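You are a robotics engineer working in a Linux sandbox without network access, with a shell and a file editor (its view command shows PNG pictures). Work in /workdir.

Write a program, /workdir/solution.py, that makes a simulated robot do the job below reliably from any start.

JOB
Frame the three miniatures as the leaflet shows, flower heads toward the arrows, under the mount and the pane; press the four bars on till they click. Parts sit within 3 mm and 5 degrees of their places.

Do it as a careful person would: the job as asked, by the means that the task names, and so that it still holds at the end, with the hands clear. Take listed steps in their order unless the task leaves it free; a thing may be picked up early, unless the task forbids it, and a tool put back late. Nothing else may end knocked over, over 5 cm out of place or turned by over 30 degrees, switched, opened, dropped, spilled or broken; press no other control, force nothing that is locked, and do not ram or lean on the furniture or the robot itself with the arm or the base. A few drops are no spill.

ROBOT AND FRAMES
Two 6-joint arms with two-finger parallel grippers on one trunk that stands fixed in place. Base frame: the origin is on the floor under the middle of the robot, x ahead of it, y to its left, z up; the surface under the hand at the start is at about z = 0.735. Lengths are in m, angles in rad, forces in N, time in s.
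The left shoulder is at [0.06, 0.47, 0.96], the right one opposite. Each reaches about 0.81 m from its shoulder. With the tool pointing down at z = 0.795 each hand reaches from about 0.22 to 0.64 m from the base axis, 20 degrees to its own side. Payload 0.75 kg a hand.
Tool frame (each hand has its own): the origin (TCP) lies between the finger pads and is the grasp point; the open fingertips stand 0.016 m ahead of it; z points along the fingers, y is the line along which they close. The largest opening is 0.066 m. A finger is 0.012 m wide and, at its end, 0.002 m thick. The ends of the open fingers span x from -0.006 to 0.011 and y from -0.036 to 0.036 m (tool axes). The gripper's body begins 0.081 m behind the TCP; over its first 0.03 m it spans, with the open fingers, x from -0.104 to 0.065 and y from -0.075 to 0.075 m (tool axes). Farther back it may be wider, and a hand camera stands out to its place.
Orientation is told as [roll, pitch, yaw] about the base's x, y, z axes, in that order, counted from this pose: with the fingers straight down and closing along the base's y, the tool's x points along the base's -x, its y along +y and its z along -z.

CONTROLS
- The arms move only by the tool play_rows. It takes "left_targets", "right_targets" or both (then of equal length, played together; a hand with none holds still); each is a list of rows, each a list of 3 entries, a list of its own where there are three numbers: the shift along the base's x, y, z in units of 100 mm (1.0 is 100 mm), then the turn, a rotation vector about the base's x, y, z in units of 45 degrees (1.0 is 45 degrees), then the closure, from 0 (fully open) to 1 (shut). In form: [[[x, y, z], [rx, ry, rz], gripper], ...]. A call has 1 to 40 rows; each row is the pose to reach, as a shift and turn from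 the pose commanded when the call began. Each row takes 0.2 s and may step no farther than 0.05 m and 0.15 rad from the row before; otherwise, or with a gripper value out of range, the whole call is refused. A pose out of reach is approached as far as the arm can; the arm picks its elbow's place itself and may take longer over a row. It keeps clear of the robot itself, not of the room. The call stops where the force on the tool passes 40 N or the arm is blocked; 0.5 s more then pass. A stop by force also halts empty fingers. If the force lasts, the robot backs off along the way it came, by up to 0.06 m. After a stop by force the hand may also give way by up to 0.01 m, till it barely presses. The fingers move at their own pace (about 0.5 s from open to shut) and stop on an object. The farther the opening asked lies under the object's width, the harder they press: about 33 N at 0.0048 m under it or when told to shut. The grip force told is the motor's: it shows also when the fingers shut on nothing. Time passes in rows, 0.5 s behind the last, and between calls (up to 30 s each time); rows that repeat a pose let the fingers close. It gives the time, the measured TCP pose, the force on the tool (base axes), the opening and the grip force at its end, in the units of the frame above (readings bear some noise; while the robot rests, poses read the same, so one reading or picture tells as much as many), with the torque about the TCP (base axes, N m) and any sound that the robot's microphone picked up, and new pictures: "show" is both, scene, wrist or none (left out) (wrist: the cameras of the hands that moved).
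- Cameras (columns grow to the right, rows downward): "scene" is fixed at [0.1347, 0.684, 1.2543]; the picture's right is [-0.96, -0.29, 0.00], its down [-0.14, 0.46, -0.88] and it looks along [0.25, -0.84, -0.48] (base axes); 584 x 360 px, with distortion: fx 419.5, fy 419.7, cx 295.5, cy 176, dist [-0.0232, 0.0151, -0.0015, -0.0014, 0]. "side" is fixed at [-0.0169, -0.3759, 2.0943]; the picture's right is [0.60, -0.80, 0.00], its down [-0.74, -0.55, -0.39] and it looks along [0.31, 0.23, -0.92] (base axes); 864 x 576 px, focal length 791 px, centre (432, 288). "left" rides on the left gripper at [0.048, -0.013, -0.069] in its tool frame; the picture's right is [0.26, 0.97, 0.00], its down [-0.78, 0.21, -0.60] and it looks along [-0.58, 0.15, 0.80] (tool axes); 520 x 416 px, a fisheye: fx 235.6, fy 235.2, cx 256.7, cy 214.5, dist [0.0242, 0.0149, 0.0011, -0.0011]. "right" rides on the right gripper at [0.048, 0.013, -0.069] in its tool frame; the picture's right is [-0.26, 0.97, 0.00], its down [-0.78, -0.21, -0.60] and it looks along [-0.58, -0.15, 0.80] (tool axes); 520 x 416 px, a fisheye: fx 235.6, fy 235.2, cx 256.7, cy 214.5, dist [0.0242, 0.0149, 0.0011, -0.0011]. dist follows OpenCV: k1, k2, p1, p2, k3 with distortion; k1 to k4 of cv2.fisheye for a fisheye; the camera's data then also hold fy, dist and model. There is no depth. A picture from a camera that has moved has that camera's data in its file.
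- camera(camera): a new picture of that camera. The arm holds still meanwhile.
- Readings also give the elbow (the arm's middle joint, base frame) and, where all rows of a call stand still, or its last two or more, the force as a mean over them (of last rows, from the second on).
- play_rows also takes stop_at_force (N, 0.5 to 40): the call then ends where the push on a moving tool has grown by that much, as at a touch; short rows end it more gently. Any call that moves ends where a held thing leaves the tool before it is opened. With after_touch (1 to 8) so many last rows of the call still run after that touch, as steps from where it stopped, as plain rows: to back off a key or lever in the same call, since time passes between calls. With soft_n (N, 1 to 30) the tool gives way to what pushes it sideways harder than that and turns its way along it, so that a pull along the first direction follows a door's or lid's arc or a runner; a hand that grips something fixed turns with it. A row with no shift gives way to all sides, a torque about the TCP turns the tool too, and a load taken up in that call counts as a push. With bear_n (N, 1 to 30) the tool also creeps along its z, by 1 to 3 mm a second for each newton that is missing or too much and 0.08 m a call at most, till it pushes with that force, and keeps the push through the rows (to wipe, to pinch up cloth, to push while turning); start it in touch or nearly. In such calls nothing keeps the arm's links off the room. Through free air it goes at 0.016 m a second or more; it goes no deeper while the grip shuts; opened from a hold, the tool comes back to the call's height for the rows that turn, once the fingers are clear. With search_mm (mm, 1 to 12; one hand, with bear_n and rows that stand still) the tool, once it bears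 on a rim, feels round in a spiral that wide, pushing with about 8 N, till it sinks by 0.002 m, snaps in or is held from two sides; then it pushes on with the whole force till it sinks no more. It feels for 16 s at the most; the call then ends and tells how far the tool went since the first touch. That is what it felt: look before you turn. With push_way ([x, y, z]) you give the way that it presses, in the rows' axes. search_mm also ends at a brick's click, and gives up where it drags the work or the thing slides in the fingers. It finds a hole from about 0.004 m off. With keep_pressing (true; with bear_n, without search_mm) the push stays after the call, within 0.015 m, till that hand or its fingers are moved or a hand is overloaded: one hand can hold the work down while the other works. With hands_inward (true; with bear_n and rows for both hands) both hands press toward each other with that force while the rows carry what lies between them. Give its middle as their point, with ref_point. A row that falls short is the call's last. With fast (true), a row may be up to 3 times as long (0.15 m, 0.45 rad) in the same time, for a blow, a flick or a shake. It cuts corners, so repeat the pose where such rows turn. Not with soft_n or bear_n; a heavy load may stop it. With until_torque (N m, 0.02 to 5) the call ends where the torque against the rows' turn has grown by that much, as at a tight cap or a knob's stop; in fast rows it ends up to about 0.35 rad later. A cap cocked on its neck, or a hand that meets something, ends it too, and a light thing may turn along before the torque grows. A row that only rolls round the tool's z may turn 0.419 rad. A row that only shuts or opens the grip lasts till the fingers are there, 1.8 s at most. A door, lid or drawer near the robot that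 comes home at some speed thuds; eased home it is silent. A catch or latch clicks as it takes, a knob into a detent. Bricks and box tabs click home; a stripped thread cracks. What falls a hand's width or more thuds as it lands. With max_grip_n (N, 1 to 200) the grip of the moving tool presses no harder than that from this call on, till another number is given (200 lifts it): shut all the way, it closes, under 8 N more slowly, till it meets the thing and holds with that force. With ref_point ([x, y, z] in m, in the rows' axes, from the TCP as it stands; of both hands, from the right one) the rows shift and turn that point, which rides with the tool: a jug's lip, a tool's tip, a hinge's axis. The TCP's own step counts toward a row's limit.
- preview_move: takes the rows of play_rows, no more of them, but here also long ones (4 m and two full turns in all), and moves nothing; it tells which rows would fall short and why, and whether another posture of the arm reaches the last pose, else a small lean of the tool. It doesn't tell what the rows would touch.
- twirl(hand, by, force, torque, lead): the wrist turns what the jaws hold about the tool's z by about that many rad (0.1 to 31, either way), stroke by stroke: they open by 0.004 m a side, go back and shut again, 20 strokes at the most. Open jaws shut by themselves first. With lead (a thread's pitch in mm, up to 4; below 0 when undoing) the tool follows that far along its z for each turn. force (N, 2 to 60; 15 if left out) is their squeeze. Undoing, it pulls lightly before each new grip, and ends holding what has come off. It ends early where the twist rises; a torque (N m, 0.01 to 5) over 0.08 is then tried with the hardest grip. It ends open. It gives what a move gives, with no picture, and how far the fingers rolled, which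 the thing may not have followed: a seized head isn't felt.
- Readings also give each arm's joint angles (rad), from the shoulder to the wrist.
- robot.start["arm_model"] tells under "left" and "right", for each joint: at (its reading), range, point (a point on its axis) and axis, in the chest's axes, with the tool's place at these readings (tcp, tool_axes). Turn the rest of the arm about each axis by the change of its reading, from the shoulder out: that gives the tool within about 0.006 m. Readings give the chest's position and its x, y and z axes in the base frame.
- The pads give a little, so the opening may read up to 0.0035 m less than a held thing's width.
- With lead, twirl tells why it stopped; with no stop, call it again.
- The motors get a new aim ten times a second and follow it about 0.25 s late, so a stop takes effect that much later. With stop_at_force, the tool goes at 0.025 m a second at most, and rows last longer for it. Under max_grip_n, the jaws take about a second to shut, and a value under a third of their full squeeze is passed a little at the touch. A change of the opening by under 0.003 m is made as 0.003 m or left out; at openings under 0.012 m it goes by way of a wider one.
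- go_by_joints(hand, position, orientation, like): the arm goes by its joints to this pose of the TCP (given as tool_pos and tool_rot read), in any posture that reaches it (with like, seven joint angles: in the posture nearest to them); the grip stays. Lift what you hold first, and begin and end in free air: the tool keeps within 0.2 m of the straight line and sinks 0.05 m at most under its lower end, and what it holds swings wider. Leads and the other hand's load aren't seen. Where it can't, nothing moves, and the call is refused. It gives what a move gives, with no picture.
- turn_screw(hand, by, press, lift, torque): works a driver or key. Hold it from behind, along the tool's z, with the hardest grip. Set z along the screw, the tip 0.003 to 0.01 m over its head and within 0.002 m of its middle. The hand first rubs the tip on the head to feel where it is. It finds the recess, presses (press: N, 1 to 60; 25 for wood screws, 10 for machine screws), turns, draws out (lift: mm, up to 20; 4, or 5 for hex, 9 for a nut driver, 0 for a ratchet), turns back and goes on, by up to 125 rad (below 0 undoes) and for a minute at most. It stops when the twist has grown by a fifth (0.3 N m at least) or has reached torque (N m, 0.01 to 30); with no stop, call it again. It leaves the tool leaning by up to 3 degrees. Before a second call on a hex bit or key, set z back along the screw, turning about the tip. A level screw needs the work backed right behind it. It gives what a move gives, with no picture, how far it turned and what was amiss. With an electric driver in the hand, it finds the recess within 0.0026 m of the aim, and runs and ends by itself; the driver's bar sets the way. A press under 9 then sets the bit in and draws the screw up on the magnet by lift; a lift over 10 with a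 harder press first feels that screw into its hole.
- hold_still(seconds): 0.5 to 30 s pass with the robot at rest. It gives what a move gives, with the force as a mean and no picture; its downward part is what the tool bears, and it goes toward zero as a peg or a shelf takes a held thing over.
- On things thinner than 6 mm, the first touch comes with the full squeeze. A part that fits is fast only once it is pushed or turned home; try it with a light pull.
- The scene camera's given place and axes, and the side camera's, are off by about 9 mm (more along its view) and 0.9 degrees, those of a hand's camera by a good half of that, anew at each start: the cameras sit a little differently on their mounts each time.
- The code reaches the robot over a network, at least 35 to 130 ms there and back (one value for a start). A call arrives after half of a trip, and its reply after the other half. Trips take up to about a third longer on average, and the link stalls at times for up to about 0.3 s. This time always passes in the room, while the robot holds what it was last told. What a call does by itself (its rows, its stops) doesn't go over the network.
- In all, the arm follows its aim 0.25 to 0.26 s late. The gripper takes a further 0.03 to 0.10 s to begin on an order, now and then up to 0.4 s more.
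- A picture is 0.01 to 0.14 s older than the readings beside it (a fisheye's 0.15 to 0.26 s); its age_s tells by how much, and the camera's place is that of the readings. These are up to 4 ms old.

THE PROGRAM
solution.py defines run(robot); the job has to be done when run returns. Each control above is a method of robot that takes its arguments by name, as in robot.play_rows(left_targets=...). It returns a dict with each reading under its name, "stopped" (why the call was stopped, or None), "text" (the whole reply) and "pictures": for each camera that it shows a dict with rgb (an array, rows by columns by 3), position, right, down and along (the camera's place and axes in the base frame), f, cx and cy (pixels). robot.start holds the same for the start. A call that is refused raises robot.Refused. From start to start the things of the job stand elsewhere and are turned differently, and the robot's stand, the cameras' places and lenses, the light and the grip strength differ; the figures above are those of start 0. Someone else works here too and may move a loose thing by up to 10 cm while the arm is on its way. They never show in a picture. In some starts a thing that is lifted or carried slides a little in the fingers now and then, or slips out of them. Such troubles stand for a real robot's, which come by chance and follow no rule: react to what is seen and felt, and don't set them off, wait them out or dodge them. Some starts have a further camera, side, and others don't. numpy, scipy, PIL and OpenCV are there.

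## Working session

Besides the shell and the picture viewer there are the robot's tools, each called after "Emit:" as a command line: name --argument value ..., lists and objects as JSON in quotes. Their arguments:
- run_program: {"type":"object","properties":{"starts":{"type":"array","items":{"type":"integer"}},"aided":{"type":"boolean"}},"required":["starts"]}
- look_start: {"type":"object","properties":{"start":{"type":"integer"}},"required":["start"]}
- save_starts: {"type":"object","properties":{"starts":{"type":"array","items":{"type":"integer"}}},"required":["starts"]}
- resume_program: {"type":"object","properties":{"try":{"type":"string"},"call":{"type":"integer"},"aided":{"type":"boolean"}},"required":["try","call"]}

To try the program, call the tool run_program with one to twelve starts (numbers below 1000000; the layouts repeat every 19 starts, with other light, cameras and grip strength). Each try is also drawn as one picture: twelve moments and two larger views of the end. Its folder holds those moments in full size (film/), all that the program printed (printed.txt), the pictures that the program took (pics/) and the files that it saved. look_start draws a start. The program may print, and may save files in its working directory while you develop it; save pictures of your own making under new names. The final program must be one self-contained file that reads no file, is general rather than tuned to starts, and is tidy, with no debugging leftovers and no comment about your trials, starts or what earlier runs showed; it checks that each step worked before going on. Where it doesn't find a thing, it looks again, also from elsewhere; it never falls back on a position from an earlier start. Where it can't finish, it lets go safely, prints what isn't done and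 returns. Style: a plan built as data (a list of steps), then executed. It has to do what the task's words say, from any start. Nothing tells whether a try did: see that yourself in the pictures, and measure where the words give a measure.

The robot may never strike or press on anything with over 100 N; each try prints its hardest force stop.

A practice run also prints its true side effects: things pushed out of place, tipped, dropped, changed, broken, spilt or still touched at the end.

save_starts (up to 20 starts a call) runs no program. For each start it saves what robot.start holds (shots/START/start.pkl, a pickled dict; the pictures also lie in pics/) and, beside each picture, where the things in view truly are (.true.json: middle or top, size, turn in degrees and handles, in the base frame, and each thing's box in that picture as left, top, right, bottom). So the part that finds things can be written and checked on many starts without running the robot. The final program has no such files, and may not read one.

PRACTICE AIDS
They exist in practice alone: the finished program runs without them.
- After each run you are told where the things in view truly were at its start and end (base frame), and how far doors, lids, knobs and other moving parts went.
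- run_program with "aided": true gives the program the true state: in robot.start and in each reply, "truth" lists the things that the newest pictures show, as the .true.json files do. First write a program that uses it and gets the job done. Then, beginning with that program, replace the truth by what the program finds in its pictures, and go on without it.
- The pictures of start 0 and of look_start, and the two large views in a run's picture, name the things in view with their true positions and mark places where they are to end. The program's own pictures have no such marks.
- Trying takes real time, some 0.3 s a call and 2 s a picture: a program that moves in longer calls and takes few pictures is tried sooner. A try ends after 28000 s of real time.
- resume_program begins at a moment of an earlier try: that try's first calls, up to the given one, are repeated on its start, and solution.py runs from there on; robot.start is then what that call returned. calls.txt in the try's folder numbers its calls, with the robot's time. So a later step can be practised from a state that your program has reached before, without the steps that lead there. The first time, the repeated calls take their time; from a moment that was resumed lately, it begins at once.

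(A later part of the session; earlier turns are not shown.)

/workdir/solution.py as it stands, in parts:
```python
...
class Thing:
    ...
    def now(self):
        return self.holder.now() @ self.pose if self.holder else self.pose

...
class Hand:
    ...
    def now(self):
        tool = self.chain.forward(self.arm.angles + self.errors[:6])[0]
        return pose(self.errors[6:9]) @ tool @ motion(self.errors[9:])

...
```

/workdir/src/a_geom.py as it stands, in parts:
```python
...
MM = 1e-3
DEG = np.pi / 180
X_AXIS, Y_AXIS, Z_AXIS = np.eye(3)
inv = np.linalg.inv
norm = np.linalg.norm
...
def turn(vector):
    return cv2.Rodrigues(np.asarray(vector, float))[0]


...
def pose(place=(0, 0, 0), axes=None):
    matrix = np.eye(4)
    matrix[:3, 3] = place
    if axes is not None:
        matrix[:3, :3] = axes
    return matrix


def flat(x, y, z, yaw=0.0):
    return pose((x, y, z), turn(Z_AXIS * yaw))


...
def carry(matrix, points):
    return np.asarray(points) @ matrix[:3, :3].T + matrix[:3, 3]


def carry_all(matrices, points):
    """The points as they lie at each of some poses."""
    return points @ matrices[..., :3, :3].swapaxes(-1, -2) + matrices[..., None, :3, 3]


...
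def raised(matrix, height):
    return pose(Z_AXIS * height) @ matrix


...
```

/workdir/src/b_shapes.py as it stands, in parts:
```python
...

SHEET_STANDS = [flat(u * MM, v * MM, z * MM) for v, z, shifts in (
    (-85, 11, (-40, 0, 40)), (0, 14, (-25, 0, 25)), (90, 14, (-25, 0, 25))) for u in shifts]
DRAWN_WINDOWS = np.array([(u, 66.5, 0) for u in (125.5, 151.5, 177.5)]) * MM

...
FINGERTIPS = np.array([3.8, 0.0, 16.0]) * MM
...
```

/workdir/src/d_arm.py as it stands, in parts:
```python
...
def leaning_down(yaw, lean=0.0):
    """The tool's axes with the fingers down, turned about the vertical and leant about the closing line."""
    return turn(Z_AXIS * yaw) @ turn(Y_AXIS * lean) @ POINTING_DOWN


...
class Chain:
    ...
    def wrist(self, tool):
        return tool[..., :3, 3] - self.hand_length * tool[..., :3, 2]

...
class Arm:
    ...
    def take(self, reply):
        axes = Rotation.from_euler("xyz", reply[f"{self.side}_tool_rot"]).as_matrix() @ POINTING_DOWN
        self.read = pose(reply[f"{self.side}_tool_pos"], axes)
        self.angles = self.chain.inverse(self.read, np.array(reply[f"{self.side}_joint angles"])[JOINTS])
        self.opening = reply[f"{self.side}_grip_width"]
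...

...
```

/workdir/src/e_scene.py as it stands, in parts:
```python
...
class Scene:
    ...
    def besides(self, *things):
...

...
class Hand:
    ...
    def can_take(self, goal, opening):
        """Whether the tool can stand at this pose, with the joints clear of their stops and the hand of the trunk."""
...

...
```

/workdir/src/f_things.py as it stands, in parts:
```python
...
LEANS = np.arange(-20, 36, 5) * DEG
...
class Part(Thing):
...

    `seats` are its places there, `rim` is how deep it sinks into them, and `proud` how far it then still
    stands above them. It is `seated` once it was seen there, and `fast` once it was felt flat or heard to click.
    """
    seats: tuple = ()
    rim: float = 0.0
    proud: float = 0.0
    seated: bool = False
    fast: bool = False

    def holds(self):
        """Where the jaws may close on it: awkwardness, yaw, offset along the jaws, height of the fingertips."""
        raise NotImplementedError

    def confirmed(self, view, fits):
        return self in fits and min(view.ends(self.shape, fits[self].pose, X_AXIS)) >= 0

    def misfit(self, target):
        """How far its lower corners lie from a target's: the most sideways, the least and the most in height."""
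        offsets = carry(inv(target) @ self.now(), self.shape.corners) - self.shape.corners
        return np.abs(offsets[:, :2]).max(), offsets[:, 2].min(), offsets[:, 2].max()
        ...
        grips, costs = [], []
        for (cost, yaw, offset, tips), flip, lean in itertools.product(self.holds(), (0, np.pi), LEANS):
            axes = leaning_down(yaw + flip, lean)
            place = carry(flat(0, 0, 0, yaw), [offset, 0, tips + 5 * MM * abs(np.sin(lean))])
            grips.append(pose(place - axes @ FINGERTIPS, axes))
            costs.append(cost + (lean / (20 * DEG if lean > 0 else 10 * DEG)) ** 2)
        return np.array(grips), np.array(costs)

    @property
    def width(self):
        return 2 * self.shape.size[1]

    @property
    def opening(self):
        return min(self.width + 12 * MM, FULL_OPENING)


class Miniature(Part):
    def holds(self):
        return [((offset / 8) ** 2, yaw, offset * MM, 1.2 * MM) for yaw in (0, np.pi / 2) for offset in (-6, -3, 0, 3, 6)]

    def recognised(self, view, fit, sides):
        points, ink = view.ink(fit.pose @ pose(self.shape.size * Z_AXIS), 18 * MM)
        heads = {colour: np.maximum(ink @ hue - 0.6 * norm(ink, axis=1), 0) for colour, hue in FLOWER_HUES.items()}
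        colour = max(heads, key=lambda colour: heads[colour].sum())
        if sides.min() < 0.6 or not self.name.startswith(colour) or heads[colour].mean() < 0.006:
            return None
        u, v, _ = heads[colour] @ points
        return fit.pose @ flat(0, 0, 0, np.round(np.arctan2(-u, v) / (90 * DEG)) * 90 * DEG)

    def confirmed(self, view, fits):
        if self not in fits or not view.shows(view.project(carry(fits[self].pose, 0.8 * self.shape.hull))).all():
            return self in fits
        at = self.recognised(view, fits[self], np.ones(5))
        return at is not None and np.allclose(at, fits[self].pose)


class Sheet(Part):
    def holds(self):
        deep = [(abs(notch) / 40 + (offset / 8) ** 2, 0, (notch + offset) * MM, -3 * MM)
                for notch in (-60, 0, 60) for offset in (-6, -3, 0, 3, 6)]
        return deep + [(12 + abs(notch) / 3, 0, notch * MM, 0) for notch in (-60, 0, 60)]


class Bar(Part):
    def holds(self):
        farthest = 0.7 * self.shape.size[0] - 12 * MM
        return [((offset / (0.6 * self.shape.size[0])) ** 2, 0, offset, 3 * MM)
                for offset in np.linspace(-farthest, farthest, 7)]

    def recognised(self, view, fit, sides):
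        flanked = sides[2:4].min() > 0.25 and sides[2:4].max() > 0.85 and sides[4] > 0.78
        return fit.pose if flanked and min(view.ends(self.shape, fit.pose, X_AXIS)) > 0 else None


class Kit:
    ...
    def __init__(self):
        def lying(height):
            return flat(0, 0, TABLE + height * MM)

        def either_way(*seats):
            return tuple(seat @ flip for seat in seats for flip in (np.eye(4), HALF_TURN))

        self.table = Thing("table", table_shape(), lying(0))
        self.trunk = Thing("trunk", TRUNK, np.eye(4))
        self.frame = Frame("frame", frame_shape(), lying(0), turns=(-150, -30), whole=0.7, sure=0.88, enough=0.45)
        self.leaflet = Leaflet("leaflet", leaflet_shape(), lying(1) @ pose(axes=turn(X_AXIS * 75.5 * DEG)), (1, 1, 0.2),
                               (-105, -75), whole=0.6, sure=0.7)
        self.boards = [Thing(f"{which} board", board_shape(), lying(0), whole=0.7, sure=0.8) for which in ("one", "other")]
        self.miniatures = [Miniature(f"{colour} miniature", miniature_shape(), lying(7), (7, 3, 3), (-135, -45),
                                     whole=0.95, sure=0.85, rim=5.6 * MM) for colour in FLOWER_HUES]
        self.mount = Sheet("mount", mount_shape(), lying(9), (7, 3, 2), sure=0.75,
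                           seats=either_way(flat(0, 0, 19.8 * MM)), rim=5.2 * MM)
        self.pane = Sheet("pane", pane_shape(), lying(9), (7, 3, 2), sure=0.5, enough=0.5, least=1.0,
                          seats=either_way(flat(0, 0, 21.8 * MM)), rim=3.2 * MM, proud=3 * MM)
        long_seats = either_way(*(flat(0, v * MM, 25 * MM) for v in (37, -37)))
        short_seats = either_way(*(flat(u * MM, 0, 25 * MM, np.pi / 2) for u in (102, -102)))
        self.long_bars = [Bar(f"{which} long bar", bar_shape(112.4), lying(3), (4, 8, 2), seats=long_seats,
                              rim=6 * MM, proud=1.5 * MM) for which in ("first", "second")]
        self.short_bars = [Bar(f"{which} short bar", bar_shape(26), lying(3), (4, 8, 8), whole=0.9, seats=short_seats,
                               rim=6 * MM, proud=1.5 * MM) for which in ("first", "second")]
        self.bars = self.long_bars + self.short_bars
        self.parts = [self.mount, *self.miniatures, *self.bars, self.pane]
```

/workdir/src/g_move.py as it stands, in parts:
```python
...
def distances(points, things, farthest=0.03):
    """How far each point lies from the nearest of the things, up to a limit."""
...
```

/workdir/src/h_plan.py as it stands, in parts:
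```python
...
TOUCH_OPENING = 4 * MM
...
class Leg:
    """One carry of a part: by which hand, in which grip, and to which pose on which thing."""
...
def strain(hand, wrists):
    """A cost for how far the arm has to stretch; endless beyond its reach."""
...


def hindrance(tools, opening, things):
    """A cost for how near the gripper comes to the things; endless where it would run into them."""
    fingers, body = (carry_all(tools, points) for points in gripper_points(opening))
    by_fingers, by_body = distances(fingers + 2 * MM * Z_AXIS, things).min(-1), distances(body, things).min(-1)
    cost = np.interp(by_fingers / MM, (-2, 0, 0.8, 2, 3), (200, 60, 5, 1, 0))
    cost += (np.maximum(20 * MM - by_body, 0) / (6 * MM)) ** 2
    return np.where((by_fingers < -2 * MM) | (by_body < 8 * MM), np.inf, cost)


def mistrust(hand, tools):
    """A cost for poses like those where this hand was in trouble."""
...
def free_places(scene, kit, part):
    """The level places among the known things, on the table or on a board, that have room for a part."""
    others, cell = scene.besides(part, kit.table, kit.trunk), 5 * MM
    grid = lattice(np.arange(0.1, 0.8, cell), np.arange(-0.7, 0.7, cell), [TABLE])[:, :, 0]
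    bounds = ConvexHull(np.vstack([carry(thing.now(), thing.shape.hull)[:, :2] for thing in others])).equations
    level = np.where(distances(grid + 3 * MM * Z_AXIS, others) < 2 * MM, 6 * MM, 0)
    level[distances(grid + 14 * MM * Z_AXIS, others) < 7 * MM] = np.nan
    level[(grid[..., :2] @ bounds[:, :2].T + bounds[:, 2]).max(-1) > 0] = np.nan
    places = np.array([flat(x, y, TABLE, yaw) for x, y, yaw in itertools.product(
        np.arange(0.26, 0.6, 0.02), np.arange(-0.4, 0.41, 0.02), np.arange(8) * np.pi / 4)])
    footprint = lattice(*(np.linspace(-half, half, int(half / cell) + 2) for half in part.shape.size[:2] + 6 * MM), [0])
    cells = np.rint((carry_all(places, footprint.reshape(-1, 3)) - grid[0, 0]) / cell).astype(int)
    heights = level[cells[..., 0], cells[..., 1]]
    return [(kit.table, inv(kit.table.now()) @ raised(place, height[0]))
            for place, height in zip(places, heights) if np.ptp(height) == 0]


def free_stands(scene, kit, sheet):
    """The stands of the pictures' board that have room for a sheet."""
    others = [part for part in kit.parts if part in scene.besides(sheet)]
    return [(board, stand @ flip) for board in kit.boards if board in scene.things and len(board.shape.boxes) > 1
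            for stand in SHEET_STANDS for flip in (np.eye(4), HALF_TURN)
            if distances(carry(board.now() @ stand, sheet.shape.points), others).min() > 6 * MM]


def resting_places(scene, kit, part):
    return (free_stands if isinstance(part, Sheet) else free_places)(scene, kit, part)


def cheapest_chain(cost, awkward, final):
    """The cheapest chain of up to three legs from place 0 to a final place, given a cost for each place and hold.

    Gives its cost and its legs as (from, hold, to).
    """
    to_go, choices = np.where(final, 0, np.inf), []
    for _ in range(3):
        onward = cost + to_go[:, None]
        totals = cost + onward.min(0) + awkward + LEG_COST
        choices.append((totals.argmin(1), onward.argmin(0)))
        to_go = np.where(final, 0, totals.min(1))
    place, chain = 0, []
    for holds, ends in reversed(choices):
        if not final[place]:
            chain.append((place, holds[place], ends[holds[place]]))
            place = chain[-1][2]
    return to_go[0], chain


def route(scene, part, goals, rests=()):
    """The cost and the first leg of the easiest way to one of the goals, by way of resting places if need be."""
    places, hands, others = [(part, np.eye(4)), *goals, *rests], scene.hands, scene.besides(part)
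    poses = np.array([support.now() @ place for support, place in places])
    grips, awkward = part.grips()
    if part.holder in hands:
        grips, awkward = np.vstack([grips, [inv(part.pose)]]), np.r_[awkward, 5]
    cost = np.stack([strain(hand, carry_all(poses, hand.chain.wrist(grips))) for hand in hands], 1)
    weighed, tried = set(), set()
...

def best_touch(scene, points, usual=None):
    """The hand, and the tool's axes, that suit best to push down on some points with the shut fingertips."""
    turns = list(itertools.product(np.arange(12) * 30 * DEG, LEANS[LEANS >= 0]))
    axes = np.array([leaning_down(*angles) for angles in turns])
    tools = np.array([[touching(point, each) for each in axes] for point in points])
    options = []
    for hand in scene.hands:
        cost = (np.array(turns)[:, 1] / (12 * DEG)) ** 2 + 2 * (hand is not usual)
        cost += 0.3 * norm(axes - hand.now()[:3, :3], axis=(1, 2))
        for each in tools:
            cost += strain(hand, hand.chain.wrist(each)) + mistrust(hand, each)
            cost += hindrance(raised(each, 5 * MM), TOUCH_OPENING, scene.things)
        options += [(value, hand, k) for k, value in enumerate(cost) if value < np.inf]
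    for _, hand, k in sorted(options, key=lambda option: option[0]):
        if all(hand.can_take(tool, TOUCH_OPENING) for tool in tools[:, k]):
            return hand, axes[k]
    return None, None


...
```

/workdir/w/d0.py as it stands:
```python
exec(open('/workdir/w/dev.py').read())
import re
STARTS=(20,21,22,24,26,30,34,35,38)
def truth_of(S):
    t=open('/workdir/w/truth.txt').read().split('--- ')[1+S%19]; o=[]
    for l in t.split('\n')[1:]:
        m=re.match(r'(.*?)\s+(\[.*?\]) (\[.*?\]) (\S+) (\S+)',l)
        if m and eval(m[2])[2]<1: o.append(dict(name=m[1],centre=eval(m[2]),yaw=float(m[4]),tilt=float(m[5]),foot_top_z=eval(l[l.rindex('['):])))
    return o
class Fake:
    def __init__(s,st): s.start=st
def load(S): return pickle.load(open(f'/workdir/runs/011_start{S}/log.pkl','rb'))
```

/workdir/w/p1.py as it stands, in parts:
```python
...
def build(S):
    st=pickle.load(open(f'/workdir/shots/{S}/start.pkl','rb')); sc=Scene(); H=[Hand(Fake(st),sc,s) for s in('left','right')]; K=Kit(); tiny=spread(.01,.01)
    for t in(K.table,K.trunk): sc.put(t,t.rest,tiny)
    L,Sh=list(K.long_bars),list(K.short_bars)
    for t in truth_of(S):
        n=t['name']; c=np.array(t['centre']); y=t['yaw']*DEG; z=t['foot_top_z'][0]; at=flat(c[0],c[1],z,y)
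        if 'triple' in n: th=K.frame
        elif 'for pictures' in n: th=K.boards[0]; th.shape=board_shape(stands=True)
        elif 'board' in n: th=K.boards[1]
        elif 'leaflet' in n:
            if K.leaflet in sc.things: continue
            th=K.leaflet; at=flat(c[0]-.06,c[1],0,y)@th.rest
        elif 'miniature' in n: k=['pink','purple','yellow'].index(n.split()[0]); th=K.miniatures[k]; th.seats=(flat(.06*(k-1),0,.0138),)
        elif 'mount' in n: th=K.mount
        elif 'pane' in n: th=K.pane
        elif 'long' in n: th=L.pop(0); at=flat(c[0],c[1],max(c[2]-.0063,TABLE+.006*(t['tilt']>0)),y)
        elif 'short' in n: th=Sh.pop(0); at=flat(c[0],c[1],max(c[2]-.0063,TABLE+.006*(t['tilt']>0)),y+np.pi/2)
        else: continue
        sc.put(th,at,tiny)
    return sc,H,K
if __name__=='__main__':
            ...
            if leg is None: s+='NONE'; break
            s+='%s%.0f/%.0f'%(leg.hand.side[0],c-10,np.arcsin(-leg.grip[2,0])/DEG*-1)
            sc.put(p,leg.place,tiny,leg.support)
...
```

View /tmp/m.png

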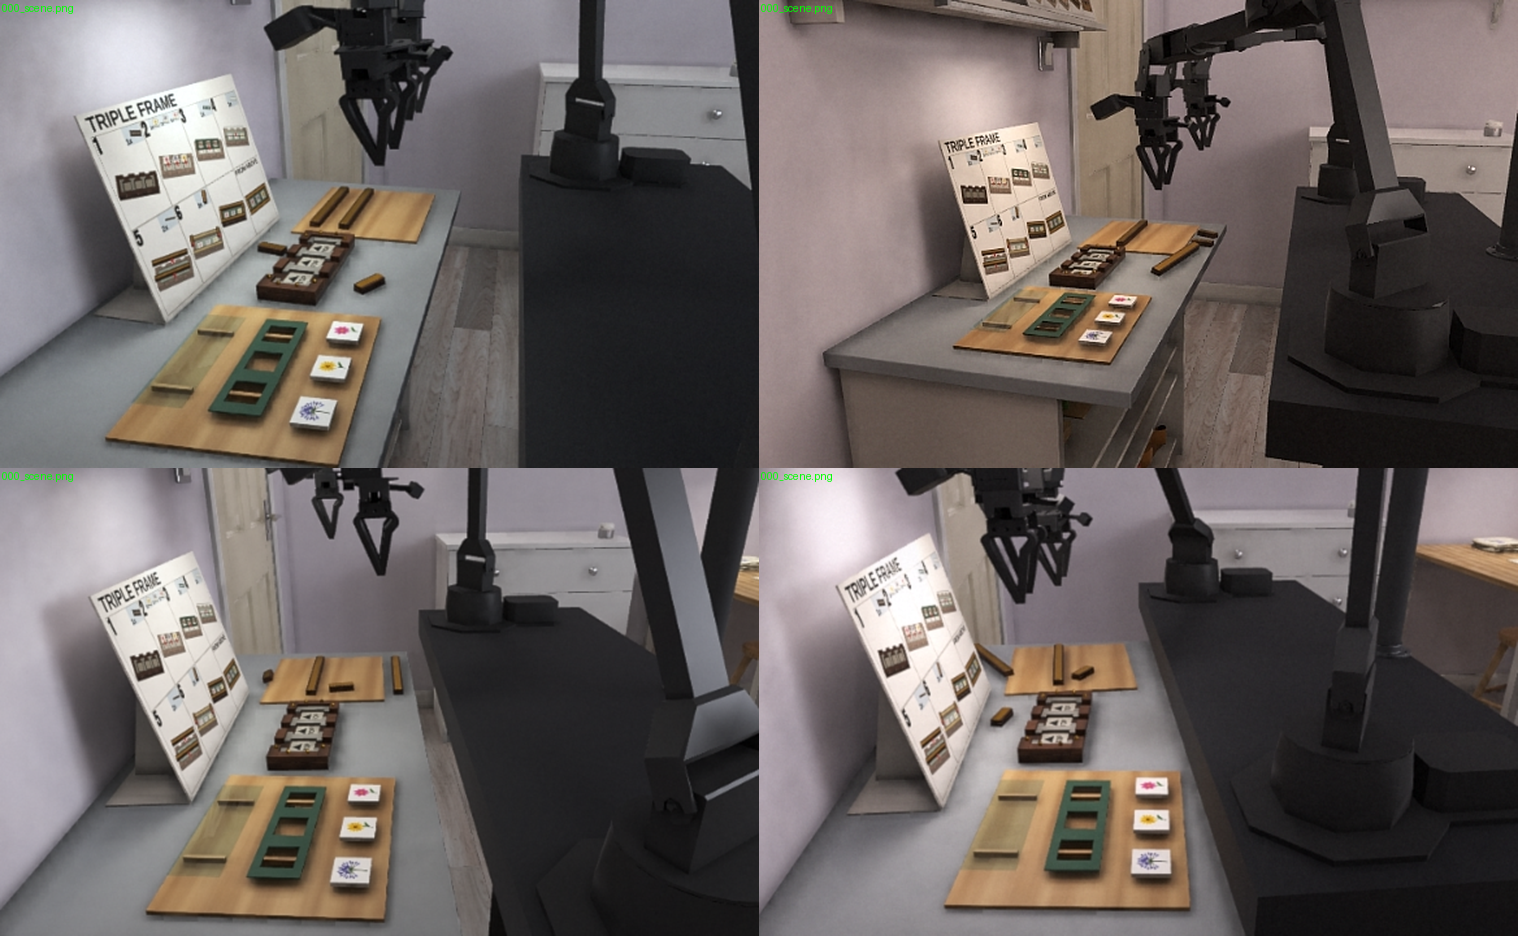

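```bash
cd /workdir; python3 - <<'P'
def sub(f,a,b):
    s=open(f).read(); assert s.count(a)==1,(f,a,s.count(a)); open(f,'w').write(s.replace(a,b))
f='src/b_shapes.py'
sub(f,'''SHEET_STANDS = [flat(u * MM, v * MM, z * MM) for v, z, shifts in (
    (-85, 11, (-40, 0, 40)), (0, 14, (-25, 0, 25)), (90, 14, (-25, 0, 25))) for u in shifts]
''','''MINIATURE_STANDS = [flat(u * MM, -85 * MM, 11 * MM, yaw) for u in (-80, 0, 80) for yaw in np.arange(8) * 45 * DEG]
SHEET_STANDS = [flat(u * MM, v * MM, z * MM, yaw) for v, z, shift in ((-85, 11, 40), (0, 14, 25), (90, 14, 25))
                for u in (-shift, 0, shift) for yaw in (0, np.pi)]
''')
f='src/f_things.py'
sub(f,'''    fast: bool = False

''','''    fast: bool = False
    stands = ()
    rolls = (0,)

''')
sub(f,'''class Miniature(Part):
''','''class Miniature(Part):
    stands = MINIATURE_STANDS

''')
sub(f,'''class Sheet(Part):
''','''class Sheet(Part):
    stands = SHEET_STANDS

''')
sub(f,'''class Bar(Part):
''','''class Bar(Part):
    rolls = np.arange(-15, 16, 5) * DEG

''')
sub(f,'''    @property
    def width(self):''','''    def rolled(self, grips, roll):
        """Grips turned about the part's length, with the lower fingertip about as high as before."""
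        return pose(Z_AXIS * abs(np.sin(roll)) * (self.opening / 2 - 4 * MM), turn(X_AXIS * roll)) @ grips

    @property
    def width(self):''')
sub(f,'''        self.bars = self''','''        self.front = np.inf
        self.bars = self''')
f='src/h_plan.py'
sub(f,'(200, 60, 5, 1, 0)','(120, 14, 4, 1, 0)')
sub(f,'''    """The level places among the known things, on the table or on a board, that have room for a part."""''','''    """The level places on the table or on a board that have room for a part."""''')
sub(f,'''    bounds = ConvexHull(np.vstack([carry(thing.now(), thing.shape.hull)[:, :2] for thing in others])).equations
''','')
sub(f,'''    level[distances(grid + 14 * MM * Z_AXIS, others) < 7 * MM] = np.nan
    level[(grid[..., :2] @ bounds[:, :2].T + bounds[:, 2]).max(-1) > 0] = np.nan
''','''    level[(distances(grid + 14 * MM * Z_AXIS, others) < 7 * MM) | (grid[..., 0] < kit.front)] = np.nan
''')
sub(f,'np.arange(-0.4, 0.41, 0.02)','np.arange(-0.3, 0.31, 0.02)')
s=open(f).read(); a=s.index('def free_stands'); b=s.index('def cheapest_chain')
s=s[:a]+'''def resting_places(scene, kit, part):
    """Where a part can be put down and taken anew: on the free stands and, but for a sheet, on level places."""
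    others = [other for other in kit.parts if other in scene.besides(part)]
    stands = [(board, stand) for board in kit.boards if board in scene.things and len(board.shape.boxes) > 1
              for stand in part.stands if distances(carry(board.now() @ stand, part.shape.points), others).min() > 4 * MM]
    return stands if isinstance(part, Sheet) else stands + free_places(scene, kit, part)


'''+s[b:]
a=s.index('def route'); b=s.index('def best_touch')
s=s[:a]+'''def effort(hands, tools, opening, things):
    """For each hand, a cost for taking each of the tool's poses."""
    return hindrance(tools, opening, things) + [strain(hand, hand.chain.wrist(tools)) + mistrust(hand, tools) for hand in hands]


def route(scene, part, goals, rests=()):
    """The cost and the first leg of the easiest way to one of the goals, by way of resting places if need be."""
    places, hands, others = [(part, np.eye(4)), *goals, *rests], scene.hands, scene.besides(part)
    poses = np.array([support.now() @ place for support, place in places])
    final = np.isin(np.arange(len(places)), 1 + np.arange(len(goals)))
    grips, awkward = part.grips()
    held = part.holder in hands
    if held:
        grips, awkward = np.vstack([grips, [inv(part.pose)]]), np.r_[awkward, 3]
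    cost = np.stack([strain(hand, carry_all(poses, hand.chain.wrist(grips))) for hand in hands], 1)
    if held:
        cost[0], rolls = np.inf, np.zeros(cost.shape[1:])
        cost[0, hands.index(part.holder), -1] = -3
    else:
        rolled = np.array([effort(hands, poses[0] @ part.rolled(grips, roll), part.opening, others) + (roll / (4 * DEG)) ** 2
                           for roll in part.rolls])
        cost[0], rolls = rolled.min(0), np.take(part.rolls, rolled.argmin(0))
    weighed, tried = {0}, {(0, side, len(grips) - 1) for side in (0, 1) if held}

    def grip_at(place, side, grip):
        return part.rolled(grips[grip], rolls[side, grip] * (place == 0))

    while True:
        total, chain = cheapest_chain(cost.reshape(len(places), -1), np.tile(awkward, len(hands)), final)
        if np.isinf(total):
            return total, None
        stops = [(place, *divmod(hold, len(grips))) for start, hold, end in chain for place in (start, end)]
        unweighed = {stop[0] for stop in stops} - weighed
        if unweighed:
            for place in unweighed:
                cost[place] = effort(hands, poses[place] @ grips, part.opening, others)
            weighed |= unweighed
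        elif tried.issuperset(stops):
            return total, Leg(hands[stops[0][1]], grip_at(*stops[0]), *places[stops[1][0]])
        else:
            for stop in set(stops) - tried:
                if not hands[stop[1]].can_take(poses[stop[0]] @ grip_at(*stop), part.opening):
                    cost[stop] = np.inf
            tried.update(stops)


def touching(point, axes):
    """The tool's pose with the lowest edge of its shut fingertips at a point."""
    return pose(point - axes @ (FINGERTIPS + X_AXIS * np.clip(-40 * MM * axes[2, 0], -5 * MM, 5 * MM)), axes)


def best_touch(scene, points):
    """The hand, and the tool's axes, that suit best to push down on some points with the shut fingertips."""
    turns = np.array(list(itertools.product(np.arange(12) * 30 * DEG, LEANS[LEANS >= 0])))
    axes = np.array([leaning_down(*angles) for angles in turns])
    tools = np.array([[touching(point, each) for each in axes] for point in points])
    cost = np.max([effort(scene.hands, raised(each, 5 * MM), TOUCH_OPENING, scene.things) for each in tools], 0)
    cost += (turns[:, 1] / (12 * DEG)) ** 2
    for side, hand in enumerate(scene.hands):
        cost[side] += 0.3 * norm(axes - hand.now()[:3, :3], axis=(1, 2)) + 3 * norm(points[0] - hand.now()[:3, 3])
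    for side, k in zip(*np.unravel_index(np.argsort(cost, None), cost.shape)):
        if cost[side, k] < np.inf and all(scene.hands[side].can_take(tool, TOUCH_OPENING) for tool in tools[:, k]):
            return scene.hands[side], axes[k]
    return None, None
'''
open(f,'w').write(s)
sub('w/p1.py','    return sc,H,K',"    K.front=min(carry(t.now(),t.shape.hull)[:,0].min() for t in sc.besides(K.table,K.trunk))\n    return sc,H,K")
sub('w/p1.py',"np.arcsin(-leg.grip[2,0])/DEG*-1)","np.arcsin(leg.grip[2,0])/DEG)+('' if abs(leg.grip[2,1])<.01 else 'roll%.0f'%(np.arcsin(leg.grip[2,1])/DEG))")
P
export OMP_NUM_THREADS=1 OPENBLAS_NUM_THREADS=1; (timeout 550 python3 w/p1.py 3 5 6 8 9 > /tmp/o1 2>&1 & timeout 550 python3 w/p1.py 10 11 15 16  > /tmp/o2 2>&1; wait); cat /tmp/o1 /tmp/o2
```

```text
3: pimi[r4/30] pumi[l12/5(402,57,-131) r2/25] yemi[l11/20(380,-39,-90) r0/5] mo[l14/5(399,97,-86) r4/25] pa[l16/15(399,97,-86) r4/25 R10] filo[r0/5 R0] selo[r2/15 R15] fish[r3/20 R0] sesh[r4/25 R20] 5s
5: pimi[l2/20] pumi[l5/30] yemi[l10/0(280,0,90) r0/0] mo[l3/20] pa[l3/20 R0] filo[r4/5roll5 R0] selo[r0/5 R5] fish[r0/5 R0] sesh[r4/25 L10] 4s
6: pimi[l15/10(400,20,-135) r5/30] pumi[l12/10(380,20,-90) r2/20] yemi[l11/10(380,0,-90) r1/10] mo[l13/35] pa[l11/35 R15] filo[r0/10 R10] selo[r2/20 R20] fish[r0/0 R0] sesh[r15/20(380,-39,-90) l3/30 L20] 5s
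8: pimi[l0/0] pumi[l0/0] yemi[l1/10] mo[l0/0] pa[l0/0 L0] filo[r2/0 L0] selo[r3/20 L5] fish[r1/10 R5] sesh[r10/0(260,0,90) l0/0 L0] 3s
9: pimi[l0/0] pumi[l2/0] yemi[l2/5] mo[l0/0] pa[l0/0 L0] filo[r0/10 L0] selo[r1/10 L0] fish[l1/15 L0] sesh[r0/0 R0] 3s
10: pimi[l11/15(280,180,0) l0/0] pumi[l10/10(280,180,0) l0/0] yemi[l11/15(260,60,-135) l0/10] mo[l0/0] pa[l0/0 L0] filo[r1/15 L0] selo[r1/15 L0] fish[r8/20roll10 R0] sesh[r10/0(260,0,90) l0/0 L0] 20s
11: pimi[r6/30] pumi[l11/15(360,-19,-90) r0/5] yemi[l11/15(360,-19,-90) r0/5] mo[l16/10(424,114,-89) r6/25] pa[l20/20(424,114,-89) r5/25 R5] filo[r0/0 R0] selo[r0/10 R10] fish[r0/0 R0] sesh[r7/30 R20] 5s
15: pimi[l0/0] pumi[l0/10] yemi[l2/25] mo[l0/10] pa[l0/10 L10] filo[r0/10 L5] selo[r4/15 L10] fish[l0/0 L0] sesh[r0/5 R0] 3s
16: pimi[l4/25] pumi[l9/35] yemi[l13/10(400,20,-90) r2/20] mo[l5/30] pa[l8/30 R20] filo[r1/15 R15] selo[r5/25 R25] fish[r0/10 R10] sesh[r12/5(380,-39,90) l2/25 L15] 3s
```

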